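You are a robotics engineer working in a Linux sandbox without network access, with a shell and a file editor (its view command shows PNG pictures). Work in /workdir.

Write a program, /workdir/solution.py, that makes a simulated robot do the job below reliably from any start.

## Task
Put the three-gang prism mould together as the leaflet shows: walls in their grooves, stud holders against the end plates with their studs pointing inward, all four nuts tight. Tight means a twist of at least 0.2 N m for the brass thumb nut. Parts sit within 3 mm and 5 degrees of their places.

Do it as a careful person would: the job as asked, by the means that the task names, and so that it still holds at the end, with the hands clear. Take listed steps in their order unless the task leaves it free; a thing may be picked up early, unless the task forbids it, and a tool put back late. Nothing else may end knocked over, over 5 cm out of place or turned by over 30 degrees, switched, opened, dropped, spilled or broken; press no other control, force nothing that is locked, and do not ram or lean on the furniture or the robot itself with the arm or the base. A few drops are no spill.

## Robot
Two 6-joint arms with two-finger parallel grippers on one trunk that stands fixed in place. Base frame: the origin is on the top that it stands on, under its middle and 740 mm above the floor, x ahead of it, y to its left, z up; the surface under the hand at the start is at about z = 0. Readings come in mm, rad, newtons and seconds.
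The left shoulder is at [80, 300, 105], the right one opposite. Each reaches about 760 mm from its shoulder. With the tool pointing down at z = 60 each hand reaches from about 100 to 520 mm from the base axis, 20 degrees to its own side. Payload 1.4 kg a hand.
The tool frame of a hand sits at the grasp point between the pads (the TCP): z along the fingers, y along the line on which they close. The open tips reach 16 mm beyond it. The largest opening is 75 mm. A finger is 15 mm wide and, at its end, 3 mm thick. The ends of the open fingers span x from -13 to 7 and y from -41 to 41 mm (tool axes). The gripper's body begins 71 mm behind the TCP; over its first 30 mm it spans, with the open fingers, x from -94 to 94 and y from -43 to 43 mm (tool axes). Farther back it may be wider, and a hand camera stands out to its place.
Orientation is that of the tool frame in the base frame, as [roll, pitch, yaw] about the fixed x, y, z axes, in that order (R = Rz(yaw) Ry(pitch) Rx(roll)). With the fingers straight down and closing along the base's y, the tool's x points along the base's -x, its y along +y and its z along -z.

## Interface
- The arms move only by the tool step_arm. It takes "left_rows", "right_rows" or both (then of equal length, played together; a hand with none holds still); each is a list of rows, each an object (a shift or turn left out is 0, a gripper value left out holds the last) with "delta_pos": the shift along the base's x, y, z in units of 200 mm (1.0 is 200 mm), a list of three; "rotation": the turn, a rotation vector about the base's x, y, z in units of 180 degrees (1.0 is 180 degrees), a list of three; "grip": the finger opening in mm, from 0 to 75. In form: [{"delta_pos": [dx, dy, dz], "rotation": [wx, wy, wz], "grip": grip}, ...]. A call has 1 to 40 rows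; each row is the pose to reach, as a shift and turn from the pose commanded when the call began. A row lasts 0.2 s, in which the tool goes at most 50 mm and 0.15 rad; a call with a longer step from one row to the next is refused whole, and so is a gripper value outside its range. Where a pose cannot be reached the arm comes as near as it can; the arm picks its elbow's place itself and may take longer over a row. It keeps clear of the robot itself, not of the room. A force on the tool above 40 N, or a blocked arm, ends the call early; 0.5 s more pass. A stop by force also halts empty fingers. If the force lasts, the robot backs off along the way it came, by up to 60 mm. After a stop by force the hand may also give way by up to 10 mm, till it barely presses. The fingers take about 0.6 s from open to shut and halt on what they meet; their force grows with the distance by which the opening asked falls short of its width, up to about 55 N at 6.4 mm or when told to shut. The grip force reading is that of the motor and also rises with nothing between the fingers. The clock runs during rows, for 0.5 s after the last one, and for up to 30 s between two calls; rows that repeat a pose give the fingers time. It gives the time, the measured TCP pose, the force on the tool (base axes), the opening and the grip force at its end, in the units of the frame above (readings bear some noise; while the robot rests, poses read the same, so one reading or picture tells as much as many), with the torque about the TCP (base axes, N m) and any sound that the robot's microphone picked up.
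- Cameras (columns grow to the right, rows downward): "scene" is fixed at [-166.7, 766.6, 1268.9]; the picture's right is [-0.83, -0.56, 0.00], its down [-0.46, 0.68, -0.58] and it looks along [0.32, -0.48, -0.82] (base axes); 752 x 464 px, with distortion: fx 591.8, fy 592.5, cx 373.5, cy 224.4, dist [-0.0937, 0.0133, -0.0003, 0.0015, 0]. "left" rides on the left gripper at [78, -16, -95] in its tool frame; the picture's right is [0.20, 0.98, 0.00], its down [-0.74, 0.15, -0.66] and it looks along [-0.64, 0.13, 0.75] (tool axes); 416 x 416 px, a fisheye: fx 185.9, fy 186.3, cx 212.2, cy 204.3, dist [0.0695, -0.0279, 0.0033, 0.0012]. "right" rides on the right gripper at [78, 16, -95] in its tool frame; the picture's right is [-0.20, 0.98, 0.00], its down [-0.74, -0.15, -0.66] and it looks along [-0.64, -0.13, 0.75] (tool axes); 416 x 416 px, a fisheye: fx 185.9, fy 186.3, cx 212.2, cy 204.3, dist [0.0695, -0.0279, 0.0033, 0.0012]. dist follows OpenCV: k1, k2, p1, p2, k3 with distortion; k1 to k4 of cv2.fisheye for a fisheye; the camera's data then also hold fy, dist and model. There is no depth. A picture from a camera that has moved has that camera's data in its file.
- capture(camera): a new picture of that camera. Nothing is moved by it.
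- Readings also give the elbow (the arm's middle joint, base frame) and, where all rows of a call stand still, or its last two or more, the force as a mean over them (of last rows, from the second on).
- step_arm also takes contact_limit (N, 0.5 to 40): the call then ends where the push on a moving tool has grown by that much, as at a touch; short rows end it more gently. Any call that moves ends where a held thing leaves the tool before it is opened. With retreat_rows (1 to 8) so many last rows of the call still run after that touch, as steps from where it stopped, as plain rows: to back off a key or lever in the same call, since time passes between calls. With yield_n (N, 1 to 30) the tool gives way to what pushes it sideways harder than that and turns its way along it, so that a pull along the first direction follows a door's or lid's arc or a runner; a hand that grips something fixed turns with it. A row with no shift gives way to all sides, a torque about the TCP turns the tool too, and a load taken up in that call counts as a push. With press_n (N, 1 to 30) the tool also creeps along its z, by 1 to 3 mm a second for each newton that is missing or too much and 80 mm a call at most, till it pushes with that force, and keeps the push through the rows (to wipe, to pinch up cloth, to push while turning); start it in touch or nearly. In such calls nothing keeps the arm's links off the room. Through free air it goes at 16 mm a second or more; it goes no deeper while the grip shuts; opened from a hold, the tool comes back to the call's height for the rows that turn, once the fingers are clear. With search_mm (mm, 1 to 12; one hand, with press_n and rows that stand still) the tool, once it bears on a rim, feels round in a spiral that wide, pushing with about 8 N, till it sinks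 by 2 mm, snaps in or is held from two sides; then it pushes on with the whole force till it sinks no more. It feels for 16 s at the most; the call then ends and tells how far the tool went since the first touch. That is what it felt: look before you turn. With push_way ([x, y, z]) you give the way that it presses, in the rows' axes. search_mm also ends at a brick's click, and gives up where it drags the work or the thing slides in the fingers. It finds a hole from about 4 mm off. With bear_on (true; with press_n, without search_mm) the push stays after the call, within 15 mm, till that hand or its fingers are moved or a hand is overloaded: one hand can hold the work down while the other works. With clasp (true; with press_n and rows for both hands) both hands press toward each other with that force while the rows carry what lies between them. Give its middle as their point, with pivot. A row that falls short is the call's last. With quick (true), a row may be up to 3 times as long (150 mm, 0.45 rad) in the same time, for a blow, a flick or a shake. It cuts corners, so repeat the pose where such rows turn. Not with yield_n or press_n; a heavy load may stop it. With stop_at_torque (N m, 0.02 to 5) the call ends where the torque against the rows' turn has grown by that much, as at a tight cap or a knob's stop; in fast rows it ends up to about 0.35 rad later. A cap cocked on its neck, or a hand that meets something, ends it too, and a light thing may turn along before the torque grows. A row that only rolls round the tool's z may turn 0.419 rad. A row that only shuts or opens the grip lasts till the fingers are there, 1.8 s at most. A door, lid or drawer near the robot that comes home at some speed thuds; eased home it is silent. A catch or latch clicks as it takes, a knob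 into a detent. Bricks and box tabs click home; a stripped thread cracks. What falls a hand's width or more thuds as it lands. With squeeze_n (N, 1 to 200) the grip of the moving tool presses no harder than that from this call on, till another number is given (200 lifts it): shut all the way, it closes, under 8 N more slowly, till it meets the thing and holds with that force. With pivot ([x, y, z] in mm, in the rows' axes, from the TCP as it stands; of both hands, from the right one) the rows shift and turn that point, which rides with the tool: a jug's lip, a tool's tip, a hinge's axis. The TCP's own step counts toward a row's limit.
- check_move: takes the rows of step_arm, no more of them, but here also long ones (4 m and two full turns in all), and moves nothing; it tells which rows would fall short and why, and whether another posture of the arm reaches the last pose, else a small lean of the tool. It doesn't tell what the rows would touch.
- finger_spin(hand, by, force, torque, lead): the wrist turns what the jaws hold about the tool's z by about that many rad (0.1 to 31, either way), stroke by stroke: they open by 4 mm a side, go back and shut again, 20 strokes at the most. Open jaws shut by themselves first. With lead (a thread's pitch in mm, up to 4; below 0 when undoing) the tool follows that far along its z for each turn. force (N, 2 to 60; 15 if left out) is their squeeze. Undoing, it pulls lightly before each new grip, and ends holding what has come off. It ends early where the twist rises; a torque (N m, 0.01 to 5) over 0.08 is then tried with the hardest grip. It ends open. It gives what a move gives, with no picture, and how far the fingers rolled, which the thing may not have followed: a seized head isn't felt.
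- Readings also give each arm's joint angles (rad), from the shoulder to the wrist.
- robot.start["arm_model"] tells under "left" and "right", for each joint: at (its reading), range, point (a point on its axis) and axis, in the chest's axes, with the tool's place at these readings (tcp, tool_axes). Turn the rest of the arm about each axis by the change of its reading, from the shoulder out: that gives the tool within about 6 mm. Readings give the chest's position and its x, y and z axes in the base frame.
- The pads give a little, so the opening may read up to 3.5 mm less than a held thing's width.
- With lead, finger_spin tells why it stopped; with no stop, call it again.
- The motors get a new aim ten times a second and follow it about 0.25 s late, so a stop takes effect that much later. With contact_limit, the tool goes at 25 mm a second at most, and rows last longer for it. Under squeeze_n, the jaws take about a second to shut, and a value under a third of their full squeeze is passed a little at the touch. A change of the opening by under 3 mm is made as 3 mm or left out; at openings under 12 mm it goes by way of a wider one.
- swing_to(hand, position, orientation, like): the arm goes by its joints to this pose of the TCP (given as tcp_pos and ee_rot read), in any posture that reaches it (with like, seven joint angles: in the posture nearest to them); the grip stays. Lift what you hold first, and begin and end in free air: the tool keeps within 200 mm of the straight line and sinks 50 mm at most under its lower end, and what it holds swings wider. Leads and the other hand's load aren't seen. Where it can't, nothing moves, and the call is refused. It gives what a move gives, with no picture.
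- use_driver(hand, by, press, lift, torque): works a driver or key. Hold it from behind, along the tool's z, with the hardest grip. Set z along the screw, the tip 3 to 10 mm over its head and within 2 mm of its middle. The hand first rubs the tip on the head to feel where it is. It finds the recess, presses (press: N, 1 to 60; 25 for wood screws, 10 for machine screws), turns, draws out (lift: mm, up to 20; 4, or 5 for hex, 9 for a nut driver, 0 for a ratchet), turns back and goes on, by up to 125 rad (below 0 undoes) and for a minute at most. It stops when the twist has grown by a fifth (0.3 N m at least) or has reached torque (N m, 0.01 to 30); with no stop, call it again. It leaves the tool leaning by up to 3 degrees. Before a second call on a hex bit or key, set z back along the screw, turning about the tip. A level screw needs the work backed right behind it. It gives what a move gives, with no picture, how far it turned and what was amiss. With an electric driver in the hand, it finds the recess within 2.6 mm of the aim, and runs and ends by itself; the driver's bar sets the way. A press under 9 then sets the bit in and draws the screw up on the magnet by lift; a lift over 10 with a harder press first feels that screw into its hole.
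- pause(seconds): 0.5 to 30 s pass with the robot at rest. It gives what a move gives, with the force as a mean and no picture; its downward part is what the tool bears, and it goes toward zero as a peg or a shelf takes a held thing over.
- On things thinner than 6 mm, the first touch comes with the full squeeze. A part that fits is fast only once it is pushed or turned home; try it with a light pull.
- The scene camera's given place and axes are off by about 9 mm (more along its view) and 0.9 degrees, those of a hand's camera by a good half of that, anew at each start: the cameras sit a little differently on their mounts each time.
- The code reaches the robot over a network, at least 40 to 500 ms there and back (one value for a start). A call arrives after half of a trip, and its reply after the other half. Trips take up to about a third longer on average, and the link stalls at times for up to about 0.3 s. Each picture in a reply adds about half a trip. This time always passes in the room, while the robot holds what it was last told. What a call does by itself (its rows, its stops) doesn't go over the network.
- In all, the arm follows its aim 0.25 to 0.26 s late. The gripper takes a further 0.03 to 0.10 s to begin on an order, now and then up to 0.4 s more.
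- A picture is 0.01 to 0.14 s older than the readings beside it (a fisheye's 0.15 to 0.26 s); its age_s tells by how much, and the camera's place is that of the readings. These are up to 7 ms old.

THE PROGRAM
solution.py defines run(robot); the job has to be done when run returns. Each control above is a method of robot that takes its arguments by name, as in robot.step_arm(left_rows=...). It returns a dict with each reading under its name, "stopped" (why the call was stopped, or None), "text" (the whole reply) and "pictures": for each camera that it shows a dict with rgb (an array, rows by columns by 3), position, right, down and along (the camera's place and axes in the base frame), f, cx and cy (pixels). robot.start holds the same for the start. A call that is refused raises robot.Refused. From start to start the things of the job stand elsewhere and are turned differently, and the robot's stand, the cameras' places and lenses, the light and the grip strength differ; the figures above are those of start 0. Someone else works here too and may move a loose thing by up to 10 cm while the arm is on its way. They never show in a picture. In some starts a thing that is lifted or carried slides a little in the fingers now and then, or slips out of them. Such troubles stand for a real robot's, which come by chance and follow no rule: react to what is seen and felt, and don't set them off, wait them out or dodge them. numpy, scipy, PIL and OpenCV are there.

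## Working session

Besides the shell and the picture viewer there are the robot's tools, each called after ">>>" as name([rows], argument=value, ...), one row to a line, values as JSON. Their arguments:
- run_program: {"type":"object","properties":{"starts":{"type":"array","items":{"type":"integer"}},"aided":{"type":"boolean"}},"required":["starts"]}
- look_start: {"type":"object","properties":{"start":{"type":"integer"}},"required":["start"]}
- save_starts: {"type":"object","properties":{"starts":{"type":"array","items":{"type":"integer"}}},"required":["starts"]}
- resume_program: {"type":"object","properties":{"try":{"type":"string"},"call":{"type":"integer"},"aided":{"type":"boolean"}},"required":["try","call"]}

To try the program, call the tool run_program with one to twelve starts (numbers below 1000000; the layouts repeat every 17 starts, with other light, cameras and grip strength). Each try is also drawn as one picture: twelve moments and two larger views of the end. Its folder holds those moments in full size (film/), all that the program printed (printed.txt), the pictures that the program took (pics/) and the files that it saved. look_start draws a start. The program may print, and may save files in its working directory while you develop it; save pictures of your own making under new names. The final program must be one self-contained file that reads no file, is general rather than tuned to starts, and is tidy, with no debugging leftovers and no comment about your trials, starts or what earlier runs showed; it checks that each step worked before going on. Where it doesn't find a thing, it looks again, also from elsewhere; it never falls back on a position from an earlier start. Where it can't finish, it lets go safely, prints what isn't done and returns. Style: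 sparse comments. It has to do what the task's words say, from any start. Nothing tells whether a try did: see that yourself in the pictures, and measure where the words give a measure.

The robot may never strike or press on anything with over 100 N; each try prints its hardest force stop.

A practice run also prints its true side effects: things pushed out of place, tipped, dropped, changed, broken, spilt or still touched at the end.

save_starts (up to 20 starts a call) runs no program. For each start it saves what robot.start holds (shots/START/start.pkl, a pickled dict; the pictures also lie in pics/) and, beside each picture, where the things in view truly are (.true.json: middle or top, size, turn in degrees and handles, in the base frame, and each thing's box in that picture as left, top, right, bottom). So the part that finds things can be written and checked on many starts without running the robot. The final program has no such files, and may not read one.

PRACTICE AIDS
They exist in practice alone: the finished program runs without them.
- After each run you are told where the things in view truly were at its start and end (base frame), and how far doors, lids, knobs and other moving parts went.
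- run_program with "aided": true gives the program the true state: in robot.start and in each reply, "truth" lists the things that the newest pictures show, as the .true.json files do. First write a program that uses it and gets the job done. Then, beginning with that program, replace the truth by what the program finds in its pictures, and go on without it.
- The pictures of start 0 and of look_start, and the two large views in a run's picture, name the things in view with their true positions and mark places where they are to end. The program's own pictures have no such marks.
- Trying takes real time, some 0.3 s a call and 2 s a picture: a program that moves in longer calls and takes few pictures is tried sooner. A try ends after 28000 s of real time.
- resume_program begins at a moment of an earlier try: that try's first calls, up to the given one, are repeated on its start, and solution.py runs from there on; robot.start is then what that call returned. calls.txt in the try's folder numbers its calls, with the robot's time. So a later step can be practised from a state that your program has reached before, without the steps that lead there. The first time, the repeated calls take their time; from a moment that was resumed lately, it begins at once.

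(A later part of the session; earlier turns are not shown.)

```bash
cd /workdir; cat src/fa_survey.py
```

```text
# ---------------------------------------------------------------- finding the parts

class Survey(Bench):
    def put_leaflet(self, pose):
        """Notes the leaflet, and the partition that stands behind it."""
        self.leaflet = Part("leaflet", pose)
        self.parts = [p for p in self.parts if p.kind != "leaflet"] + [self.leaflet]
        self.fixtures[1:] = [(PARTITION, flat_pose(pose[0, 3], pose[1, 3], 0, yaw_of(pose)))]

    def fold_up(self):
        """Draws both arms in and finds where their cameras sit."""
        for arm in self.arms:
            self.route(arm, np.r_[arm.q[0], arm.home[1:]])
            found = self.find_mount(arm)
            for pan in (0.5, -0.4, 1):
                if not found:
                    self.route(arm, arm.home * (pan, 1, 1, 1, 1, 1))
                    found = self.find_mount(arm)
            self.park(arm)
            if not found:
                raise Trouble("the %s hand's camera does not make out its fingers" % arm.name)

    def overview(self):
        """Notes the leaflet from the scene camera's pictures, and gives the likely poses of the base plate."""
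        found = dict(leaflet=[], base=[])
        for pan in (1, -0.7, 0.2):
            for arm in self.arms:
                self.route(arm, arm.home * (pan, 1, 1, 1, 1, 1))
            view = self.look()
            for kind, entries in found.items():
                for _, T in Hunt(view, kind, lambda _: 0, self.rng).run(view.open, count=5000)[:5]:
                    fit = Fit([view], [(SHAPES[kind], T)], prior((12, 12, 4), (1, 1, 3)), T[:3, 3])
                    entries.append((fit.merit * min(fit.seen / 60, 1), fit.moved(T)))
                entries.sort(key=lambda entry: -entry[0])
                log(kind, [(round(s, 2), *T[:2, 3].round()) for s, T in entries[:4]])  # dbg
            show("first", view, parts=[(SHAPES[k], e[0][1]) for k, e in found.items()])  # dbg
            if all(entries and entries[0][0] > 0.45 for entries in found.values()):
                break
        for arm in self.arms:
            self.park(arm)
        if not found["leaflet"]:
            raise Trouble("the leaflet is not to be seen")
        self.put_leaflet(found["leaflet"][0][1])
        ahead = apply(self.fixtures[1][1], (0, -215, 0))
        return [T for _, T in found["base"] if np.linalg.norm(T[:3, 3] - ahead) < 200][:2]

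    def find_base(self, guesses):
        """Finds the base plate before the leaflet with a hand's camera, while that is not yet calibrated."""
        for attempt in range(6):
            target = guesses[0][:3, 3] if guesses and attempt < 4 else apply(self.fixtures[1][1], (0, -215, 0))
            arm = sorted(self.arms, key=lambda arm: -arm.side * target[1])[attempt % 2]
            postures, tools = self.viewpoints(arm, target, (270, 350), 1500)
            shown = self.in_view(arm, tools, target + 170 * axis_turns(Z, np.arange(24) * np.pi / 12) @ X).mean(1)
            aside = np.linalg.norm(((tools @ arm.mount)[:, :3, 3] - target)[:, :2], axis=1)
            if self.visit(arm, postures[np.argsort(aside / 500 - shown)]) is None:
                continue
            view, tool = self.look(arm), arm.pose()[:3, 3]
            near = view.open - blot(view, view.open.copy(), target[None], 110)
            tries = [(T, prior(10, 2.5)) for _, T in Hunt(view, "base", lambda _: -20, self.rng).run(near, 1, (25, 0.04, 0.04))[:3]]
            tries += [(T, joined(about(prior(8, 2.5), tool, T[:3, 3]), prior((14, 14, 0), (0, 0, 2)))) for T in guesses]
            fits = [(Fit([view], [(SHAPES["base"], T)], spread, T[:3, 3], seek=5), T) for T, spread in tries]
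            fit, T = max(fits, key=lambda entry: entry[0].merit * min(entry[0].seen, 100), default=(None, None))
            log("base", [(round(f.support, 2), round(f.seen), *f.moved(T)[:3, 3].round()) for f, T in fits])  # dbg
            show("first", view, fit)  # dbg
            if fit and fit.support > 0.75 and fit.seen > 60:
                T = fit.moved(T) @ frame(turn=Z * np.pi * (T[1, 0] < 0))
                self.base = Part("base", flat_pose(T[0, 3], T[1, 3], 0, yaw_of(T)))
                self.parts.append(self.base)
                self.note_base(arm, view, T, prior(3, 0.7) ** 2)
                return
        raise Trouble("the base plate is not to be seen")

    def get_bearings(self):
        """Finds the leaflet and the base plate, and calibrates both arms on the plate."""
        self.parts, self.sightings, self.views = [], [], []
        guesses = self.overview()
        self.unseen = [slab(50), (SHAPES["leaflet"].boxes + [[(-25, 0, 0), (25, 25, 25)]], self.leaflet.pose)]
        self.find_base(guesses)
        for arm in sorted(self.arms, key=lambda arm: arm.parked):
            self.calibrate(arm)
        offsets = [(self.base.pose - T)[:3, 3] * (1, 1, 0) for T in guesses if np.linalg.norm((self.base.pose - T)[:2, 3]) < 60]
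        T = shifted(self.leaflet.pose, offsets[0] if offsets else 0)
        fit = Fit(self.best_views("leaflet", T, self.views), [(SHAPES["leaflet"], T)], prior((10, 10, 2), (1, 0.5, 2)), T[:3, 3], self.scenery(self.leaflet))
        log("leaflet", T[:3, 3], fit.nudge, fit.support, fit.seen)  # dbg
        self.put_leaflet(fit.moved(T) if fit.support > 0.5 else T)

    # ------------------------------------------------------------ where to look

    def find_edges(self, views):
        """Notes the bench top's frame and how far it reaches to the sides and the front, from where the views show its colour."""
        grid = np.array([(x, y, 0.0) for x in range(-840, 841, 12) for y in range(-560, 441, 12)])
        middle = self.fixtures[1][1] @ frame((0, -300, 0))
        votes, weights = np.full(len(grid), 0.001), np.full(len(grid), 0.005)
        for view in views:
            P = apply(inv(view.pose) @ middle, grid)
            uv = view.project(P)
            weight = view.shows(uv, view.open) * (P[:, 2] > 0) * (300 / np.linalg.norm(P, axis=1)) ** 4
            votes += weight * (1 - 2 * np.maximum(sample(view.colour("steel"), uv), sample(view.colour("blue"), uv)))
            weights += weight
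        options = []
        for yaw in np.arange(-12, 13) * DEG:
            x, y, _ = (grid @ rot(Z * yaw)).T
            sums = [np.bincount((out[band] / 12).astype(int), (votes / weights)[band]).cumsum() for out, band in (
                (-x, (x < 0) & (abs(y) < 320)), (x, (x > 0) & (abs(y) < 320)), (-y, (y < 0) & (abs(x) < 480)))]
            options.append((sum(s.max() for s in sums), yaw, [12 * s.argmax() + 12 for s in sums]))
        _, yaw, (left, right, front) = max(options)
        self.top = middle @ frame(turn=Z * yaw), np.array([(-max(left, 450), -max(front, 300)), (max(right, 450), 370)])
        log("bench", yaw / DEG, left, right, front)  # dbg

    def on_bench(self, points, margin=0):
        local, (low, high) = apply(inv(self.top[0]), points)[..., :2], self.top[1]
        return ((local > low + margin) & (local < high - margin)).all(-1)

    def table(self):
        """Points over the bench top that nothing fixed covers."""
        points = np.array([(x, y, 20.0) for x in range(-140, 900, 40) for y in range(-760, 761, 40)])
        points = points[self.on_bench(points, 20)]
        return points[clearance(points[:, None], np.zeros(1), self.fixtures + [(self.leaflet.shape.boxes, self.leaflet.pose)], False) > 15]

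    def covered(self, view, eyes, points, mask):
        """How well a camera like the view's, at each of these poses, shows each point within a mask."""
        P = (points - eyes[:, None, :3, 3]) @ eyes[:, :3, :3]
        distance = np.linalg.norm(P, axis=-1)
        steep = (eyes[:, None, 2, 3] - points[:, 2]) / distance
        return (view.shows(view.project(P), mask) * ramp(distance, 520, 340) * ramp(steep, 0.45, 0.7)
                * ramp(P[..., 2] / distance, 0.42, 0.68))

    def shown(self, view, points, *skip):
        return self.covered(view, view.pose[None], points, view.open)[0] * ~hidden(points, view, self.scenery(*skip))

    def best_views(self, kind, T, views, count=3):
        points = apply(T, corners_of(kind))
        worth = [self.shown(v, points, self.leaflet).mean() / np.linalg.norm(v.pose[:3, 3] - T[:3, 3]) for v in views]
        return [views[i] for i in np.argsort(worth)[::-1][:count] if worth[i] >= 0.3 * max(worth)]

    def explore(self, points, views, least):
        """Adds the picture that does most to show each of these points twice with its surroundings, if one is worth taking."""
        inner = lambda mask: cv2.erode(mask, cv2.getStructuringElement(cv2.MORPH_ELLIPSE, (31, 31)))
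        shown = [self.covered(view, view.pose[None], points, inner(view.open))[0] for view in views]
        wanted = np.clip(1 - 0.65 * sum(shown, np.zeros(len(points))), 0, 1)
        options = []
        for arm in [arm for arm in self.arms if arm.part] or self.arms:
            mine = wanted * (np.linalg.norm(points - arm.chain.point[0], axis=1) < 850)
            for target in points[self.rng.choice(len(points), 10, p=mine / mine.sum())] if mine.sum() > 0.1 else []:
                postures, tools = self.viewpoints(arm, target, (230, 430), 80)
                if len(postures):
                    gain = np.minimum(0.65 * self.covered(arm.view, tools @ arm.mount, points, inner(arm.view.clear)), wanted).sum(1)
                    gain *= (0.75 if arm.parked else 1) / (1 + 0.1 * np.abs(postures - arm.q).max(1))
                    options.append((gain.max(), arm, postures[gain.argmax()]))
        for gain, arm, posture in sorted(options, key=lambda entry: -entry[0])[:5]:
            if gain > least and self.visit(arm, [posture]) is not None:
                views.append(self.look(arm))
                log("explore", gain, wanted.sum())  # dbg
                show("survey", views[-1])  # dbg
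                return True
        return False

    # ------------------------------------------------------------ what the pictures show

    def floor(self, places):
        """The height of what lies under these places: the table, the rack or the mould."""
        height = np.zeros(len(places))
        for part in self.mould() + [p for p in self.parts if p.kind == "rack"]:
            size = part.shape.boxes[0, 1]
            inside = (np.abs(apply(inv(part.pose), np.c_[places, height])[:, :2]) < size[:2]).all(1)
            height[inside] = np.maximum(height[inside], part.pose[2, 3] + size[2])
        return height

    def fresh(self, view, kind, loose):
        """The pixels that show the bench, less those that known things of this kind's colour take up."""
        h, w = view.mask.shape
        eye, grid = view.pose[:3, 3], np.stack(np.meshgrid(np.arange(2, w, 4), np.arange(2, h, 4)), -1)
        rays = view.rays(grid.reshape(-1, 2)) @ view.pose[:3, :3].T
        ground = eye + rays * (-eye[2] / np.minimum(rays[:, 2:], -0.01))
        free = self.on_bench(ground, -20) & (rays[:, 2] < -0.3)
        known = [p for p in self.parts if p is self.leaflet or COLOURS[p.kind] == COLOURS[kind] and not (loose and p is self.base)]
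        for boxes, T in self.fixtures[:1] + [(p.shape.boxes, p.pose) for p in known]:
            free[free] = ~blocked(apply(inv(T), ground[free]), apply(inv(T), eye), boxes + [[-4] * 3, [4] * 3])
        return view.open * cv2.resize(free.reshape(grid.shape[:2]).astype(np.uint8), (w, h), interpolation=cv2.INTER_NEAREST)

    def rested(self, kind, T):
        """The pose near this one in which the part rests on what is under it."""
        middle, R = apply(T, middle_of(kind)), T[:3, :3]
        ups = [R @ rot(-X * rest * DEG) @ up for rest in RESTS[kind] for up in (Z, -Z)] + [R @ X, -R @ X] * (kind in ("holder", "nut"))
        up = max(ups, key=lambda up: up[2])
        if up[2] > np.cos(6 * DEG):
            R = rot(unit(np.cross(up, Z)) * np.arccos(min(up[2], 1))) @ R
        points = (part_balls(kind, 0)[:, :3] - middle_of(kind)) @ R.T
        floors = np.zeros(len(points)) if kind == "rack" else self.floor(middle[:2] + points[:, :2])
        heights = np.r_[np.unique(floors) - points[:, 2].min(), (floors - points[:, 2]).max()]
        middle[2] = heights[np.argmin(np.abs(heights - middle[2]))]
        return frame(middle, R) @ frame(-middle_of(kind))

    def weigh(self, kind, T, views, others, lean=1.0):
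        """How well the views bear out a part near this pose, how much of it they show, and its pose."""
        shape, centre = SHAPES[kind], apply(T, middle_of(kind))
        spread = prior((5, 5, 3.5), (lean, lean, max(lean, 250 / np.ptp(shape.boxes[..., 0]))))
        rows = []
        for view in views:
            fit = Fit([view], [(shape, T)], spread, centre, others, seek=2)
            pose = fit.moved(T)
            merit = fit.merit * ramp(share(view, COLOURS[kind], tinted(kind, pose), others), 0.1, 0.6)
            if kind == "holder":
                stud = apply(pose, np.linspace((0, 8, 19.5), (0, 16, 19.5), 6))
                merit *= ramp(share(view, "steel", stud, others + [(BARE_HOLDER, pose)], 0.3), -0.6, 0.4)
            if fit.seen > 10:
                rows.append((merit, fit.seen, fit.nudge))
        if not rows:
            return 0.0, 0.0, T
        merit, seen, nudges = map(np.array, zip(*rows))
        nudge = np.average(nudges, 0, seen * np.maximum(merit, 0.01) ** 3)
        return merit @ seen / seen.sum(), seen.sum(), nudged(frame(centre), nudge) @ frame(-centre) @ T

    def overlaps(self, kind, T):
        things = [(p.shape.boxes, p.pose) for p in self.parts if p.kind not in ("rack", "base") or kind == "rack"]
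        core = np.c_[middle_of(kind) + 0.6 * (part_balls(kind, 0)[:, :3] - middle_of(kind)), part_balls(kind, 0)[:, 3]]
        return room_for(core, T[None], things + self.fixtures[:1], False)[0] < -1

    def missing(self, *kinds):
        return sum(COUNTS[kind] - sum(p.kind == kind for p in self.parts) for kind in kinds or KINDS)

    def candidates(self, views, kinds, loose):
        """Unlike poses, the likeliest first, in which these views may show the missing parts."""
        pool, kept = [], []
        for view, kind in product(views, [kind for kind in kinds if self.missing(kind)]):
            hunt, fresh = Hunt(view, kind, (lambda _: 0) if kind == "rack" else self.floor, self.rng), self.fresh(view, kind, loose)
            found = hunt.run(fresh, 3, (6, 0.1, 0.25), 5000) if loose else hunt.run(fresh)
            pool += [(score, kind, T) for score, T in found if score > 0.35]
        for _, kind, T in sorted(pool, key=lambda entry: -entry[0]):
            marks = np.r_[apply(T, middle_of(kind)), 30 * np.abs(T[:3, :2]).ravel()]
            if not any(k == kind and np.abs(marks - m).max() < 5 for k, m in kept):
                kept.append((kind, marks))
                if self.missing(kind) and not self.overlaps(kind, T):
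                    yield kind, T

    def find_rack(self, views):
        results = [self.weigh(kind, T, self.best_views(kind, T, views), self.scenery())
                   for kind, T in islice(self.candidates(views, ["rack"], False), 8)]
        merit, _, T = max(results, key=lambda entry: entry[0], default=(0, 0, None))
        log("rack", sorted(round(r[0], 2) for r in results))  # dbg
        if merit > 0.3:
            self.parts.append(Part("rack", self.rested("rack", T)))

    def detect(self, views, loose=False, fresh=0):
        """Adds the missing parts that these views, or the last so many, show, the plainest first; loose ones may lie in any way."""
        doubtful = []
        for kind, T in islice(self.candidates(views[-fresh:], KINDS, loose), 20 if fresh else 80):
            shown, lean = self.best_views(kind, T, views), 4.0 if loose or kind == "holder" else 1.0
            results = [self.weigh(k, pose, shown, self.scenery(), lean) + (k,) for k, pose in rivals(kind, T)]
            merit, seen, T, kind = max(results, key=lambda entry: entry[0])
            merit *= ramp(seen, 15, 25 if kind in ("nut", "holder") else 70)
            if merit > 0.7:
                self.admit(kind, T)
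            elif merit > 0.55 and all(np.linalg.norm(T[:3, 3] - place) > 30 for place in self.ghosts):
                doubtful.append((min(merit, self.weigh(kind, self.rested(kind, T), shown, self.scenery(), lean)[0]), kind, T))
            log("weighed", kind, [round(r[0], 2) for r in results], seen, T[:3, 3].round(), round(yaw_of(T) / DEG), T[2, :3]) if merit > 0.55 else 0  # dbg
        for merit, kind, T in sorted(doubtful, key=lambda entry: -entry[0]):
            if merit > 0.55:
                self.admit(kind, T)

    def admit(self, kind, T):
        """Adds a part at the resting pose near this one, if it can be there."""
        pose = self.rested(kind, T)
        middle = apply(pose, middle_of(kind))
        beside = room_for(part_balls(kind, 0), pose[None], [(self.leaflet.shape.boxes, self.leaflet.pose)], False)[0]
        on_plate = (np.abs(apply(inv(self.base.pose), middle)[:2]) < (145, 120)).all()
        expected = COLOURS[kind] != "steel" or not on_plate or any(np.linalg.norm(hint - middle) < 150 for hint in self.hints)
        if expected and self.missing(kind) and not self.overlaps(kind, pose) and self.on_bench(middle, 12) and beside > 3 and abs(pose[2, 3] - T[2, 3]) < 12:
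            self.parts.append(Part(kind, pose))
            log("found", kind, pose[:3, 3].round())  # dbg

    def survey(self, views):
        """Looks all over the bench for the rack and the parts."""
        self.unseen = [slab(50)]
        for _ in range(20):
            self.find_edges(self.views + views)
            if not self.explore(self.table(), views, 3.5):
                break
        if self.missing("rack"):
            self.find_rack(views)
        self.detect(views)
        self.detect(views, True)
        self.search()

    def search(self):
        """Looks for missing parts, first where they were last known to be."""
        table = self.table()
        areas = [table[np.linalg.norm((table - hint)[:, :2], axis=1) < radius] for radius in (90, 180) for hint in self.hints]
        self.unseen, taken = [slab(80)], []
        for points in areas + [table]:
            views = []
            while self.missing() and len(points) and len(views) < 20 and self.explore(points, views, 0.006 * len(points) + 0.7):
                taken.append(views[-1])
                if self.missing("rack") and self.missing("holder"):
                    self.find_rack(taken)
                self.detect(taken, fresh=1)
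                self.detect(taken, True, fresh=1)
        self.unseen, self.hints = [], []

    def lose(self, part):
        log("LOST", part.kind, part.pose[:3, 3])  # dbg
        self.parts.remove(part)
        self.hints.append(part.pose[:3, 3])
        if not part.handled:
            self.ghosts.append(part.pose[:3, 3])

    def review(self, view, place, target=None):
        """Brings the loose things round a place up to date from a view; False if one is gone or is not as it was taken to be."""
        same = True
        loose = [p for p in self.parts if p.kind in COUNTS and p.seat is None and all(p is not arm.part for arm in self.arms)]
        for part in sorted(loose, key=lambda p: (p is target, p.kind != "rack")):
            away = clearance(place[None, None], np.zeros(1) + 150, [(part.shape.boxes, part.pose)], False)[0] + 150
            shown = self.shown(view, apply(part.pose, corners_of(part.kind) * (0.9, 0.9, 1)), part).mean()
            if part is not target and (away > 160 or shown < 0.35):
                continue
            lean = 4.0 if part.kind == "holder" else 1.0 if abs(part.pose[2, 2]) > 0.999 else 3.0
            looks = [(k, T) for k, T in rivals(part.kind, part.pose) if k == part.kind][:2 if part is target else 1]
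            results = [self.weigh(k, T, [view], self.scenery(part), lean) for k, T in looks]
            flipped = len(results) > 1 and results[1][0] > results[0][0] + 0.06
            merit, seen, T = results[int(flipped)]
            log("review", part.kind, part is target, shown, [round(r[0], 2) for r in results], seen, gap(part.pose, T)[:3])  # dbg
            if merit > (0.35 if part.kind == "rack" else 0.45) and (away < 100 or part is target):
                part.pose, same = self.rested(part.kind, T), same and not flipped
            elif part is target or merit < 0.15 and shown > 0.6 and part.kind != "rack":
                self.lose(part)
                same = False
        return same
```

```bash
cd /workdir; cat src/g_handle.py
```

```text
# ---------------------------------------------------------------- taking hold and letting go

def height_over(kind, pose, tool):
    """How far the tool must rise for its fingertips to be well over the part."""
    tips = apply(tool, [(x, 0, z) for x, _, z in FINGER_OUTLINE])[:, 2].min()
    return apply(pose, corners_of(kind))[:, 2].max() - tips + 11


def gripped(kind, held):
    """The pose near this one in which the part lies square between the pads."""
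    middle, R = apply(held, middle_of(kind)), held[:3, :3]
    face = R[:, np.argmax(np.abs(R[1]))]
    face = unit(Y - R[:, 2] * R[1, 2]) if kind == "nut" else face * np.sign(face[1])
    return frame(middle * (1, 0, 1), rot(np.cross(face, Y)) @ R) @ frame(-middle_of(kind))


class Handler(Survey):
    def reach(self, arm, T, speed=80.0, tries=3, within=0.8):
        """Brings the tool straight to a nearby pose, making up for friction."""
        goal = arm.solve(T)[0]
        lever = np.linalg.norm(arm.chain.jacobian(goal)[:3], axis=0) + 90
        for _ in range(tries):
            miss = goal - arm.q
            way, drag = np.sign(miss), arm.drag(goal)
            off = np.abs(miss) * lever > within / 2
            if np.abs(miss * lever).max() < within:
                break
            if np.abs(miss * lever).max() > 12:
                path = arm.solve(np.array([blend(arm.pose(), T, t) for t in (0.25, 0.5, 0.75, 1)]))[0]
                arm.glide(arm.aim_for(path) + 0.9 * drag * way * off, speed, rest=1)
            else:
                lag = (arm.aim - arm.aim_for(arm.q)) * way
                arm.play([arm.aim + off * (miss + way * np.where(lag > 0.6 * drag, 0, 0.9 * drag - lag))] * 2)
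        log("  reach", gap(arm.pose(), T) / (1, 1, 1, DEG, DEG, DEG))  # dbg

    def lift(self, arm, rise, speed=80.0):
        self.reach(arm, arm.pose(self.raised(arm, arm.q, arm.pose()[2, 3] + rise)), speed, tries=1)

    def sight(self, arm, part, view, last, spread):
        """A resting part's pose as this arm sees it."""
        for widen in (1, 3):
            fit = Fit([view], [(part.shape, last)], widen * spread, apply(last, middle_of(part.kind)), self.scenery(part), seek=4)
            show("sight " + part.kind, view, fit)  # dbg
            log("sight", part.kind, fit.nudge[:3], fit.nudge[3:] / DEG, fit.support, fit.seen)  # dbg
            if fit.support > 0.6 and fit.seen > 15:
                return fit.moved(last)
        self.lose(part)
        raise Trouble("the %s is not where it was" % KINDS[part.kind].name)

    def pick(self, arm, part, grasp, width):
        """Takes hold of a part and lifts it a little, unless a close look at it calls for another plan."""
        planned = part.pose
        over = Z * height_over(part.kind, planned, planned @ grasp)
        room = lambda: room_for(hand_balls(arm.name, width + 8), (part.pose @ grasp)[None], self.obstacles(part), False)[0]
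        arm.grip(width + 8 + 2 * np.clip(room() - 3, 0, 8))
        self.travel(arm, arm.solve(shifted(planned @ grasp, over + 12 * Z))[0])
        view = self.look(arm)
        if not self.review(view, apply(planned, middle_of(part.kind)), part):
            return
        if room() < 0.5 or arm.solve(part.pose @ grasp)[1] < 0.02:
            return
        if arm.opening > width + 11 + 2 * max(room() - 3, 0):
            arm.grip(width + 8 + 2 * max(room() - 3, 0))
        lean = np.r_[0, 0, 0, part.pose[:3, 0] * 3 * DEG * (part.kind == "holder")]
        seen = self.sight(arm, part, view, part.pose, joined(prior((3, 3, 3.5), (0.6, 0.6, 2)), lean[:, None]))
        self.reach(arm, shifted(seen @ grasp, over), tries=1)
        seen = self.sight(arm, part, self.look(arm), seen, prior(2, (0.4, 0.4, 1)))
        for _ in range(2):
            self.reach(arm, seen @ grasp, within=1.5)
            seen = self.sight(arm, part, self.look(arm), seen, prior(1.8, (0.4, 0.4, 0.8)))
            log("before closing", gap(arm.pose(), seen @ grasp)[:3])  # dbg
            if np.linalg.norm(gap(arm.pose(), seen @ grasp)[:3]) < 3:
                break
        held = inv(arm.pose()) @ seen
        arm.grip(0)
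        log("closed", arm.width, arm.reply[arm.name + "_grasp_force"])  # dbg
        if not -3 < arm.width - width < 1.5:
            arm.grip(max(arm.width, width) + 8)
            self.lose(part)
            raise Trouble("the fingers missed the %s" % KINDS[part.kind].name)
        arm.take(part, gripped(part.kind, held))
        part.handled = True
        self.lift(arm, 25, 50)
        self.sight_held(arm, self.look(arm))

    def sight_held(self, arm, view):
        """Finds how the part lies in the fingers, in which it may have slid."""
        part, tool = arm.part, arm.pose()
        if arm.width < 3:
            raise Trouble("the %s has left the fingers" % KINDS[part.kind].name)
        R, start = np.kron(np.eye(2), tool[:3, :3]), tool @ arm.taken
        others = [(p.shape, p.pose) for p in self.mould() if p is not self.base]
        fit = Fit([view], [(part.shape, start)], R @ prior((2, 1, 2), (0.6, 1, 0.6)), tool[:3, 3], others)
        if fit.support < 0.75:
            wide = Fit([view], [(part.shape, start)], R @ prior((6, 1, 6), (0.6, 7, 0.6)), tool[:3, 3], others, seek=6)
            log("held wide", (R.T @ wide.nudge) / (1, 1, 1, DEG, DEG, DEG), wide.support, wide.merit, fit.merit)  # dbg
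            if wide.merit > fit.merit + 0.1 and wide.support > 0.6:
                fit = wide
                arm.take(part, inv(tool) @ wide.moved(start))
        log("held", (R.T @ fit.nudge) / (1, 1, 1, DEG, DEG, DEG), fit.support, fit.seen, "at", arm.held[:3, 3])  # dbg
        show("held " + part.kind, view, fit)  # dbg
        if fit.support > 0.45:
            arm.held = inv(tool) @ fit.moved(start)
        part.pose = tool @ arm.held
        return fit.support > 0.45

    def sight_mould(self, arm, view, last=None, slack=1.0, without=None):
        """The base plate's pose as this arm sees it; the mould is noted anew if it has been moved."""
        tool, start = arm.pose(), self.base.pose if last is None else last
        mould = [p for p in self.mould() if p is not without]
        others = self.scenery(*mould)

        def fitted(base, spread, seek):
            fit = Fit([view], [(p.shape, base @ inv(self.base.pose) @ p.pose) for p in mould], spread, tool[:3, 3], others, seek=seek)
            log("mould", fit.nudge[:3], fit.nudge[3:] / DEG, fit.support, fit.seen)  # dbg
            show("mould", view, fit)  # dbg
            return fit.support * (fit.seen > 30), fit.moved(base)

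        loose = lambda base: joined(2 * ARM_SLACK, about(prior((8, 8, 0), (0, 0, 3)), base[:3, 3], tool[:3, 3]))
        support, seen = fitted(start, slack * ARM_SLACK, 3)
        if support < 0.6:
            support, seen = max((support, seen), fitted(start, loose(start), 8), key=lambda entry: entry[0])
        if support < 0.5:
            near = view.open - blot(view, view.open.copy(), start[None, :3, 3], 110)
            for _, T in Hunt(view, "base", lambda _: 0, self.rng).run(view.open if not near.any() else near, count=5000)[:4]:
                T = T @ frame(turn=Z * np.pi * (T[:3, 0] @ start[:3, 0] < 0))
                support, seen = max((support, seen), fitted(T, loose(T), 5), key=lambda entry: entry[0])
        if support < 0.5:
            raise Trouble("the mould is not to be made out")
        d = gap(self.base.pose, seen)
        if np.linalg.norm(d[:2]) > 11 or abs(d[5]) > 3.5 * DEG:
            log("MOULD MOVED", d)  # dbg
            self.base.pose = flat_pose(seen[0, 3], seen[1, 3], 0, yaw_of(seen))
            for part in self.mould()[1:]:
                part.pose = self.base.pose @ part.seat
        return seen

    def offset(self, arm, seat, base=None, slack=1.0):
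        """The base plate as the arm sees it, and how far the held part is from a seat on it."""
        view = self.look(arm)
        if not self.sight_held(arm, view) and base is None:
            raise Trouble("the %s is not to be made out in the fingers" % KINDS[arm.part.kind].name)
        if base is None:
            arm.take(arm.part, arm.held)
        base = self.sight_mould(arm, view, base, slack)
        d = gap(seat, inv(base) @ arm.pose() @ arm.held)
        log("OFFSET", d[:3], d[3:] / DEG, arm.force)  # dbg
        return base, d

    def come_over(self, arm, seat, start):
        """Carries the held part to a pose over its seat, and gives the base plate as the arm sees it there."""
        for _ in range(3):
            self.travel(arm, arm.solve(self.base.pose @ start @ inv(arm.held))[0], 150)
            base, d = self.offset(arm, start)
            if np.linalg.norm(d[:2]) < 12 and np.abs(d[3:]).max() < 4 * DEG:
                break
        tool = seat[None] @ inv(arm.held)
        if arm.solve(base @ tool)[1][0] < 0 or room_for(hand_balls(arm.name, arm.width), self.base.pose @ tool, self.obstacles(arm.part))[0] < -1.5:
            raise Blocked("the %s cannot be set in as it is held" % KINDS[arm.part.kind].name)
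        return base

    def line_up(self, arm, seat, height):
        """Brings the held part just over the mouth of its seat, each time from the same side of every joint's friction."""
        base = self.come_over(arm, seat, shifted(seat, Z * (height + 18)))
        J = arm.chain.jacobian(arm.q)
        side = np.array([1, np.sign(J[2, 1]), np.sign(J[2, 2]), -np.sign(J[2, 2]) * np.sign(J[3:, 2] @ J[3:, 3]),
                         -np.sign(J[:2, 0] @ J[:2, 4]), -np.sign(J[5, 0] * J[5, 5])])
        lag = -side * arm.drag(arm.q)
        for attempt in range(5):
            goal = arm.solve(base @ shifted(seat, Z * (height + (3.5 if attempt else 10))) @ inv(arm.held))[0]
            stroke = side * (2 * arm.drag(goal) + 0.013)
            arm.play([arm.aim_for(goal) + lag + stroke * t for t in (1, 1, 0.6, 0.3, 0.1, 0, 0)])
            base, d = self.offset(arm, seat, base, 0.5)
            if d[2] > height + 1.5 or not attempt:
                lag = arm.aim - arm.aim_for(arm.q)
            if np.linalg.norm(d[:2]) + 80 * abs(d[5]) * (arm.part.kind != "nut") < 1.2 and d[2] < height + 7 and np.abs(d[3:5]).max() < 0.012:
                break
        return base, d

    def dip(self, arm, seat):
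        """Dips the held holder edgewise into its bay and turns it square, which centres it between the walls."""
        stage = lambda angle, z: seat @ frame((0, 9 * abs(angle), z), Z * angle)
        angles = np.array([55, -55, 45, -45, 35, -35]) * DEG
        tools = np.array([self.base.pose @ stage(angle, 30) for angle in angles]) @ inv(arm.held)
        costs = hold_costs(arm, tools, self.obstacles(arm.part), 30, arm.width) - 5 * np.abs(angles)
        if costs.min() == np.inf:
            raise Blocked("there is no room to turn a stud holder over its bay")
        angle = angles[np.argmin(costs)]
        base = self.come_over(arm, seat, stage(angle, HEIGHT + 18))
        for _ in range(3):
            self.reach(arm, base @ stage(angle, HEIGHT + 5) @ inv(arm.held), tries=2)
            base, d = self.offset(arm, stage(angle, HEIGHT + 5), base, 0.5)
            if np.linalg.norm(d[:2]) < 2.5:
                break
        self.reach(arm, base @ stage(angle, HEIGHT - 11) @ inv(arm.held), 40, tries=2)
        path = arm.solve(np.array([base @ stage(a, HEIGHT - 11) @ inv(arm.held) for a in np.linspace(angle, 0, 8)]))[0]
        arm.glide((arm.aim_for(path) + 0.9 * arm.drag(path) * np.sign(np.gradient(path, axis=0)))[1:], 100, rest=1)
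        log("DIP", angle / DEG, gap(seat, inv(base) @ arm.pose() @ arm.held) / (1, 1, 1, DEG, DEG, DEG), arm.force)  # dbg
        return base, np.r_[0, 0, HEIGHT - 11, 0, 0, 0]

    def wiggle(self, arm, radius=4.5, turns=3, grow=1.0):
        """Presses the held part lightly on what is under it while it goes round in a ring that grows or shrinks, and yaws to and fro."""
        t = np.r_[np.zeros(3), np.linspace(0, 1, 11 * turns), 1]
        size = np.where(t % 1 > 0, 0.75 + grow * (t - 0.5) / 2, 0)
        phase = 2 * np.pi * turns * t
        d = size[:, None] * np.c_[radius * np.cos(phase), radius * np.sin(phase), np.zeros((len(t), 3)), 0.016 * np.sin(1.4 * phase)]
        arm.press([arm.chain.inverse(nudged(arm.chain.forward(arm.aim), row))[0] for row in d], 1.5)

    def insert(self, arm, seat):
        """Lowers the held part all the way into a seat; gives the base plate as the arm sees it, and the part's offset."""
        K, holder = KINDS[arm.part.kind], arm.part.kind == "holder"
        for attempt in range(4):
            base, d = self.dip(arm, seat) if holder else self.line_up(arm, seat, K.depth)
            for push in range(4):
                self.wiggle(arm, grow=-1.5 if holder else 1)
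                before, (base, d) = min(d[2], K.depth), self.offset(arm, seat, base)
                log("RESULT", arm.part.kind, attempt, push, d[:3], d[3:] / DEG)  # dbg
                stalled = d[2] > before - 2
                if d[2] < (5.5 if stalled else 2.5) and np.abs(d[3:5]).max() < (5 if holder else 2.5) * DEG:
                    return base, d
                if stalled:
                    break
                self.reach(arm, base @ shifted(seat, Z * (d[2] + 2)) @ inv(arm.held), tries=1)
            self.lift(arm, K.depth + 18 - d[2], 50)
        raise Trouble("the %s does not go in" % K.name)

    def let_go(self, arm, pose, seat=None, spare=10, clear=5):
        part, rise = arm.part, height_over(arm.part.kind, arm.pose() @ arm.held, arm.pose())
        part.pose, part.seat = pose, seat
        arm.take(None, None)
        arm.grip(arm.width + spare)
        self.lift(arm, rise + clear)

    def set_down(self, arm, pose):
        """Stands the held part at a place, unless a look shows that this is not free."""
        part = arm.part
        self.travel(arm, arm.solve(shifted(pose, 22 * Z) @ inv(arm.held))[0], 150)
        view = self.look(arm)
        self.sight_held(arm, view)
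        if not self.review(view, pose[:3, 3]) or room_for(part_balls(part.kind, 0), shifted(pose, Z)[None], self.obstacles(part), False)[0] < 0.5:
            raise Blocked("the place for the %s is not free" % KINDS[part.kind].name)
        self.reach(arm, shifted(pose, 6 * Z) @ inv(arm.held), tries=2)
        arm.press([arm.aim] * 9, 3)
        T = arm.pose() @ arm.held
        log("set down", gap(pose, T) / (1, 1, 1, DEG, DEG, DEG))  # dbg
        self.let_go(arm, nudged(pose, gap(pose, T) * (1, 1, 0, 0, 0, 1)))

    # ------------------------------------------------------------ choosing arms and grasps

    def hold_table(self, part, pose, lift, spare):
        """The twins of a pose of the part, and for each arm, twin and grasp what it costs to hold the part so."""
        K, poses = KINDS[part.kind], twins(part.kind, pose)
        return poses, np.array([hold_costs(arm, poses[:, None] @ K.grasps, self.obstacles(part), lift, K.widths + spare) for arm in self.arms])

    def holds(self, part, pose, lift, spare):
        """For each arm and grasp, the least cost of holding the part at this pose, varied after setbacks, and the twin that goes with it."""
        poses, costs = self.hold_table(part, pose, lift, spare)
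        whim = self.setbacks * (self.rng.random() + self.rng.random((2, 1)) + self.rng.random(costs[:, 0].shape))
        return costs.min(1) + KINDS[part.kind].costs / 2 + whim, poses[costs.argmin(1)]

    def strokes(self, nut, pose):
        """For each arm and grasp, the longest clockwise turn of a nut at this pose, and the twin at which it starts."""
        poses, costs = self.hold_table(nut, pose, 20, 20)
        free, spans = costs < 1.2, np.zeros(costs.shape)
        run = free
        for step in range(1, 19):
            run = run & np.roll(free, step, 1)
            spans += run * 10 * DEG
        return spans.max(1), poses[(spans - 0.01 * np.minimum(costs, 9)).argmax(1)]

    def seat_holds(self, part, seat):
        K = KINDS[part.kind]
        if part.kind == "nut":
            spans, poses = self.strokes(part, self.base.pose @ seat)
            return np.where(spans > 1, 3 / np.maximum(spans, 1), np.inf) + K.costs, poses
        costs, poses = self.holds(part, self.base.pose @ seat, K.depth + 10, 5)
        return np.where(K.widths > 7, costs + 2 * K.costs, np.inf), poses

    def spots(self, part, rest):
        """Poses in which a part can be put down on the table or on the bare base plate."""
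        poses = [flat_pose(x, y, 0, yaw * DEG) for x in range(110, 520, 30) for y in range(-480, 481, 30) for yaw in range(0, 360, 20)]
        if part.kind == "end":
            poses += [self.base.pose @ flat_pose(x, 0, PLATE, yaw * DEG) for x in (-30, 0, 30) for yaw in (70, 90, 110, 250, 270, 290)]
        poses, feet = np.array(poses), apply(rest, part_balls(part.kind, 0)[:, :3])
        feet = np.c_[feet, np.zeros(len(feet))][feet[:, 2] < 1][::3]
        poses = poses[self.on_bench(apply(poses, feet[:, :3]), 50).all(1)]
        room = np.concatenate([room_for(feet, chunk, self.obstacles(part, self.base), False) for chunk in np.array_split(poses, 20)])
        off_plate = room_for(feet, poses, [(self.base.shape.boxes, self.base.pose)], False)
        return poses[(room > 20) & ((off_plate > 20) | (poses[:, 2, 3] > 0))] @ rest

    def best_spot(self, part, rest, *legs):
        """Where to put a part down so that it costs least to hold it in one way, as (cost, arm, grasp, opening), of each leg."""
        def costs(poses, obstacles):
            return [np.array([cost + hold_costs(arm, poses @ grasp, obstacles, 45, opening) for cost, arm, grasp, opening in leg]) for leg in legs]

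        spots = self.spots(part, rest)
        reach = sum(c.min(0) for c in costs(spots, None))
        order = np.argsort(reach)[:np.isfinite(reach).sum()]
        for chosen in (order[:400:5], order[1::len(order) // 300 + 1]) if len(order) > 1 else ():
            tables = costs(spots[chosen], self.obstacles(part))
            total = sum(c.min(0) for c in tables)
            best = np.argmin(total)
            if np.isfinite(total[best]):
                return total[best], spots[chosen[best]], np.argmin(tables[0][:, best])
        return np.inf, None, 0

    def relay(self, part, here, starts, rest, onward):
        """The best move of a part to a place from which it can be taken on in one of the onward ways."""
        K = KINDS[part.kind]
        here = np.where(room_for(hand_balls("left", 30), rest @ K.grasps, []) > 1.2, here, np.inf)
        ways = [(a, g) for a in (0, 1) for g in np.argsort(here[a])[:6] if np.isfinite(here[a, g])]
        if not ways or not onward:
            return (np.inf,)
        cost, spot, first = self.best_spot(part, rest, [(here[a, g], self.arms[a], K.grasps[g], K.widths[g] + 8) for a, g in ways], onward)
        return cost + 4, part, starts[ways[first]], *ways[first], spot, False

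    def plan(self, kind, seat):
        """The next move towards filling a seat: the part, the arm, the grasp's number, where it goes, and whether that is the seat."""
        K, parts = KINDS[kind], [p for p in self.parts if p.kind == kind and p.seat is None]
        if not parts:
            return None
        there, goals = self.seat_holds(parts[0], seat)
        heres = sorted([(part, *self.holds(part, part.pose, 45, 8)) for part in parts], key=lambda entry: entry[1].min())
        options = []
        for part, here, starts in heres:
            a, g = np.unravel_index(np.argmin(here + there), here.shape)
            options.append((here[a, g] + there[a, g], part, starts[a, g], a, g, goals[a, g], True))
        onward = [(there[a, g], self.arms[a], K.grasps[g], K.widths[g] + 8) for a in (0, 1) for g in np.argsort(there[a])[:6] if there[a, g] < np.inf]
        for part, here, starts in heres[:3]:
            if min(option[0] for option in options) > here.min() + there.min() + 4:
                options.append(self.relay(part, here, starts, np.eye(4), onward))
        if kind == "holder" and min(option[0] for option in options) == np.inf:
            steep = K.grasps[(K.widths < 7) & (K.grasps[:, 2, 2] < -0.5)]
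            onward = [(0, arm, inv(ON_BACK) @ twin @ grasp, 14) for arm in self.arms for twin in twins(kind, ON_BACK) for grasp in steep]
            options += [self.relay(part, here, starts, ON_BACK, onward) for part, here, starts in heres[:2]]
        best = min(options, key=lambda option: option[0])
        if best[0] == np.inf:
            return None
        cost, part, part.pose, a, g, goal, final = best
        log("PLAN", kind, cost, self.arms[a].name, part.pose[:3, 3], K.grasps[g][:3, 2], goal[:3, 3], final, np.array([o[0] for o in options]))  # dbg
        return part, self.arms[a], g, goal, final
```

```bash
cd /workdir; cat src/h_job.py
```

```text
# ---------------------------------------------------------------- the job

# Torques at the hand (N m); both leave a margin over the nuts' 0.2 N m for the friction of the joints.
TIGHT, FIRM = 0.45, 0.35
LOOSE_HOLDER = frame((0, 13.5, 0))


class Stuck(Exception):
    """The job cannot go on."""


class Job(Handler):
    def place(self, arm, goal, grasp):
        """Puts the held part into its seat, given in the base plate's frame."""
        part = arm.part
        if part.kind == "nut":
            self.start_thread(arm, goal)
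            return
        base, d = self.insert(arm, goal)
        if part.kind == "holder":
            base = self.stand(arm, goal, base, d)
            self.pinch(arm, part, goal @ inv(LOOSE_HOLDER), grasp, base)
        else:
            self.let_go(arm, self.base.pose @ goal, goal)
        self.inspect(arm, part, base)

    def inspect(self, arm, part, base):
        """Checks by a look that a part that has been let go lies in its seat."""
        view = self.look(arm)
        base = self.sight_mould(arm, view, base, without=part)
        T, others = base @ part.seat, [(p.shape, base @ inv(self.base.pose) @ p.pose) for p in self.mould() if p is not part]
        fit = Fit([view], [(part.shape, T)], prior(1, 0.5), apply(T, middle_of(part.kind)), others)
        show("inspect", view, fit)  # dbg
        log("INSPECT", part.kind, fit.nudge[:3], fit.nudge[3:] / DEG, fit.support, fit.seen)  # dbg
        if fit.seen > 20 and fit.support < 0.3 or np.linalg.norm(fit.nudge[:3]) > 5:
            self.lose(part)
            raise Trouble("the %s does not lie in its seat" % KINDS[part.kind].name)

    def stand(self, arm, goal, base, d):
        """Lets go of a holder in its bay, far enough from the end plate for the finger between them to touch neither."""
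        for _ in range(2):
            if abs(d[0]) < 2.5:
                break
            self.reach(arm, base @ shifted(goal, Z * (d[2] + 1)) @ inv(arm.held), tries=2)
            base, d = self.offset(arm, goal, base, 0.5)
        log("STAND", d[:3], d[3:] / DEG, d[:3] @ goal[:3, 1])  # dbg
        self.let_go(arm, self.base.pose @ goal, spare=10 + np.clip(d[:3] @ goal[:3, 1], -3, 2), clear=20)
        return base

    def pinch(self, arm, holder, seat, grasp, base):
        """Draws a holder that stands in its bay against the end plate, by gripping both."""
        tool = seat @ frame((0, -2, -2.5)) @ grasp
        for _ in range(2):
            self.reach(arm, shifted(base @ tool, 42 * Z), tries=1)
            arm.grip(56)
            base = self.sight_mould(arm, self.look(arm), base)
            self.reach(arm, base @ tool, within=1.5)
            arm.grip(0)
            log("PINCH", arm.width)  # dbg
            snug = 20 < arm.width < 22.8
            arm.grip(arm.width + 14 if snug else 56)
            self.lift(arm, 42)
            if snug:
                holder.pose, holder.seat = self.base.pose @ seat, seat
                return
        self.lose(holder)
        raise Trouble("a stud holder does not sit against its end plate")

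    # ------------------------------------------------------------ nuts

    def arc(self, arm, nut, tool, axis, span):
        """Commands that screw the tool clockwise about an upright axis, as far as there is room, and the lead that friction asks for."""
        turns = np.linspace(0, span, int(span / 0.36) + 2)
        tools = np.array([shifted(turned(tool, axis, -Z * turn), -Z * turn / (2 * np.pi)) for turn in turns])
        path, room = arm.solve(tools)
        free = (room > 0.06) & (room_for(hand_balls(arm.name, 26), tools, self.obstacles(nut, *self.mould())) > 0)
        path = path[:max(2, np.argmin(np.r_[free[1:], False]) + 1)]
        return path, 0.8 * FRICTION * np.sign(np.gradient(path, axis=0))

    def start_thread(self, arm, seat):
        """Sets the held nut on its stud and turns it until a light pull shows that the thread has caught."""
        nut, depth = arm.part, KINDS["nut"].depth
        for attempt in range(4):
            base, d = self.line_up(arm, seat, depth)
            self.wiggle(arm, 2.5, 2)
            base, d = self.offset(arm, seat, base)
            log("RESULT nut", attempt, d[:3], d[3:] / DEG)  # dbg
            if np.linalg.norm(d[:2]) < 3 and d[2] < depth + 1 + attempt:
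                path, lead = self.arc(arm, nut, shifted(arm.pose(), -1.3 * Z), apply(arm.pose() @ arm.held, middle_of("nut")), 3.1)
                arm.play(np.vstack([path + lead, path[-1]]), quick=True)
                low, rest = arm.pose()[2, 3], arm.aim
                up = arm.solve(shifted(arm.pose(), 6 * Z))[0]
                arm.play([up + FRICTION * np.sign(up - arm.q)] * 2)
                log("PULL", arm.pose()[2, 3] - low, arm.force, len(path))  # dbg
                if arm.pose()[2, 3] - low < 3:
                    arm.play([rest] * 2)
                    self.let_go(arm, self.base.pose @ seat, seat, 16)
                    return
            self.lift(arm, 18, 50)
        raise Trouble("a thumb nut does not catch its thread")

    def nut_height(self, arm, nut, base):
        """The base plate as the arm sees it, and how far a nut on its stud is over the clamp bar."""
        view = self.look(arm)
        base = self.sight_mould(arm, view, base, without=nut)
        T = shifted(base @ nut.seat, 3 * Z)
        fit = Fit([view], [(nut.shape, T)], prior((0.3, 0.3, 3), 0), T[:3, 3], seek=4)
        show("nut", view, fit)  # dbg
        log("nut height", fit.nudge[:3] + (0, 0, 3), fit.support, fit.seen)  # dbg
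        if fit.support < 0.45:
            self.lose(nut)
            raise Trouble("a thumb nut is not on its stud")
        return base, fit.nudge[2] + 3

    def twist(self, arm, axis):
        """The torque (N m) that the hand meets about an upright axis."""
        return arm.reply[arm.name + "_torque"][2] + np.cross(arm.pose()[:3, 3] - axis, arm.force)[2] / 1000

    def snug(self, arm, axis):
        """Turns a nut in small steps with a hard grip; True if it takes the wanted torque."""
        arm.grip(0)
        tool, aim, angle, twists = arm.pose(), arm.aim - arm.q, 0.0, [0.0]
        while angle < 0.5 and twists[-1] < TIGHT:
            angle += 0.04 + 0.06 * ramp(twists[-1], 0.35, 0.1)
            arm.play([arm.solve(turned(tool, axis, -Z * angle))[0] + aim] * 2)
            twists.append(self.twist(arm, axis))
        log("SNUG", angle, np.array(twists), gap(tool, arm.pose())[5], arm.force, arm.width, arm.reply[arm.name + "_grasp_force"])  # dbg
        return max(twists) > FIRM and sorted(twists)[-2] > 0.7 * FIRM

    def tighten(self, nut, down=False):
        """Runs a nut down stroke by stroke, unless it is down, and makes it tight."""
        K = KINDS["nut"]
        spans, starts = self.strokes(nut, nut.pose)
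        a, g = np.unravel_index(np.argmax(spans - K.costs + self.setbacks * self.rng.random(spans.shape) * (spans > 1)), spans.shape)
        arm, span, tool = self.arms[a], spans[a, g], inv(self.base.pose) @ starts[a, g] @ K.grasps[g]
        log("TIGHTEN", arm.name, span, K.grasps[g][:3, 2])  # dbg
        if span < 0.5:
            raise Trouble("a thumb nut is out of reach")
        arm.grip(44, 20)
        self.travel(arm, arm.solve(shifted(self.base.pose @ tool, 36 * Z))[0])
        base, height = self.nut_height(arm, nut, None)
        for stroke in range(int(60 / span) + 4):
            if stroke % 5 == 0 or down:
                self.reach(arm, shifted(base @ tool, Z * max(height, 0)), tries=2)
                base, height = self.nut_height(arm, nut, base)
            axis, start = (base @ nut.seat)[:3, 3], shifted(base @ tool, Z * max(height, 0))
            if down and height < 2.5:
                self.reach(arm, start, tries=2)
                nut.tight = self.snug(arm, axis)
                arm.grip(44, 20)
                if nut.tight:
                    self.lift(arm, 36)
                    return
                self.reach(arm, start, 200, tries=1)
            path, lead = self.arc(arm, nut, start, axis, span)
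            arm.play(arm.aim, 0)
            if not 22 < arm.width < 27:
                raise Trouble("the fingers missed a thumb nut")
            down = not arm.play(np.vstack([(path + lead)[1:], (path + lead)[-1]]), quick=True, stop_at_torque=0.15)
            log("STROKE", stroke, down, height, self.twist(arm, axis), arm.force, arm.width, len(path))  # dbg
            done = np.argmin(np.abs(path - arm.q).sum(1))
            arm.play(np.vstack([arm.aim, arm.aim, (path - lead)[done::-1]]), 44, quick=True)
            height -= span / (2 * np.pi) * done / (len(path) - 1)
        raise Trouble("a thumb nut does not get tight")

    # ------------------------------------------------------------ the order of work, and what is done about troubles

    def occupant(self, kind, seat):
        return next((p for p in self.parts if p.kind == kind and p.seat is not None and
                     np.linalg.norm(apply(p.seat, middle_of(kind)) - apply(seat, middle_of(kind))) < 5), None)

    def filled(self, kind, seat):
        part = self.occupant(kind, seat)
        return part is not None and (part.tight or kind != "nut")

    def advance(self, kind, seat, down=False):
        """Makes one move towards filling a seat."""
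        if self.occupant(kind, seat):
            self.tighten(self.occupant(kind, seat), down)
            return
        seat = seat @ LOOSE_HOLDER if kind == "holder" else seat
        move = self.plan(kind, seat)
        for _ in range(2):
            if not move:
                self.parts = [p for p in self.parts if p.kind not in KINDS or p.seat is not None]
                self.survey([])
                move = self.plan(kind, seat)
        if not move:
            raise Stuck("there is no %s in sight that can be brought to its place" % KINDS[kind].name)
        part, arm, g, goal, final = move
        goal = inv(self.base.pose) @ goal if final else goal
        self.pick(arm, part, KINDS[kind].grasps[g], KINDS[kind].widths[g])
        if arm.part and final:
            self.place(arm, goal, KINDS[kind].grasps[g])
        elif arm.part:
            self.set_down(arm, goal)
        elif self.hints:
            self.search()

    def clear_hands(self):
        """Lifts the hands out of wherever they are, and stands down what they hold."""
        for arm in self.arms:
            if arm.part and arm.width < 3:
                arm.part.pose = arm.pose() @ arm.held
                self.lose(arm.part)
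                arm.take(None, None)
            if not arm.part and arm.opening < arm.width - 3:
                arm.grip(arm.width + 10)
            if not arm.parked:
                low = apply(arm.pose(), self.balls(arm)[:, :3])[:, 2].min()
                self.lift(arm, max((85 if self.floor(arm.pose()[None, :2, 3])[0] >= PLATE else 55) - low, 5), 50)
            if arm.part:
                rest = ON_BACK if arm.part.kind == "holder" and abs(arm.held[2, 1]) > 0.85 else np.eye(4)
                grasp = inv(arm.held)
                under = max(2 - room_for(hand_balls(arm.name, arm.width + 10), (rest @ grasp)[None], [])[0], 0)
                spot = self.best_spot(arm.part, rest, [(0, arm, shifted(grasp, under * rest[2, :3]), arm.width + 10)])[1]
                if spot is None:
                    raise Trouble("there is no place to put the %s down" % KINDS[arm.part.kind].name)
                self.set_down(arm, spot)

    def persist(self, step, done, tries):
        """Repeats a step until it is done, getting clear after each trouble."""
        trouble, self.setbacks = Trouble("a step does not come to an end"), 0
        for _ in range(tries):
            if done():
                return
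            try:
                if self.upset and self.top:
                    self.clear_hands()
                    if self.hints:
                        self.search()
                self.upset = False
                step()
            except Trouble as caught:
                trouble, self.upset, self.setbacks = caught, True, self.setbacks + 1
                log("TROUBLE", caught)  # dbg
            checkpoint(self) if self.top else 0  # dbg
        if not done():
            raise Stuck(trouble)

    def prepare(self):
        self.fold_up()
        self.get_bearings()
        self.survey(self.views[:])

    def assemble(self):
        for kind in KINDS:
            for seat in seats(kind):
                self.persist(lambda: self.advance(kind, seat), lambda: self.filled(kind, seat), 16)
        # Drawing down one end of a bar may ease the nut at its other end.
        for seat in seats("nut")[::2]:
            self.occupant("nut", seat).tight = False
            self.persist(lambda: self.advance("nut", seat, True), lambda: self.filled("nut", seat), 6)

    def withdraw(self):
        """Leaves both hands empty and clear of the work."""
        for _ in range(3):
            try:
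                if self.top:
                    self.clear_hands()
                for arm in sorted(self.arms, key=lambda arm: arm.parked):
                    self.park(arm)
                return
            except Trouble:
                continue
        for arm in self.arms:
            if arm.part:
                for _ in range(2):
                    arm.press([arm.aim] * 30, 3)
                self.let_go(arm, arm.pose() @ arm.held)

    def work(self):
        try:
            self.persist(self.prepare, lambda: self.top and not self.unseen, 3)
            self.assemble()
        except Stuck as reason:
            print("The mould is not finished: %s." % reason)
            for kind in KINDS:
                count = sum(not self.filled(kind, seat) for seat in seats(kind))
                if count:
                    print("Not in place%s: %d x %s" % (" and tight" * (kind == "nut"), count, KINDS[kind].name))
        else:
            print("The mould is put together and its four nuts are tight.")
        try:
            self.withdraw()
        except Trouble as trouble:
            print("The hands are not clear: %s." % trouble)


def run(robot):
    Job(robot).work()
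```

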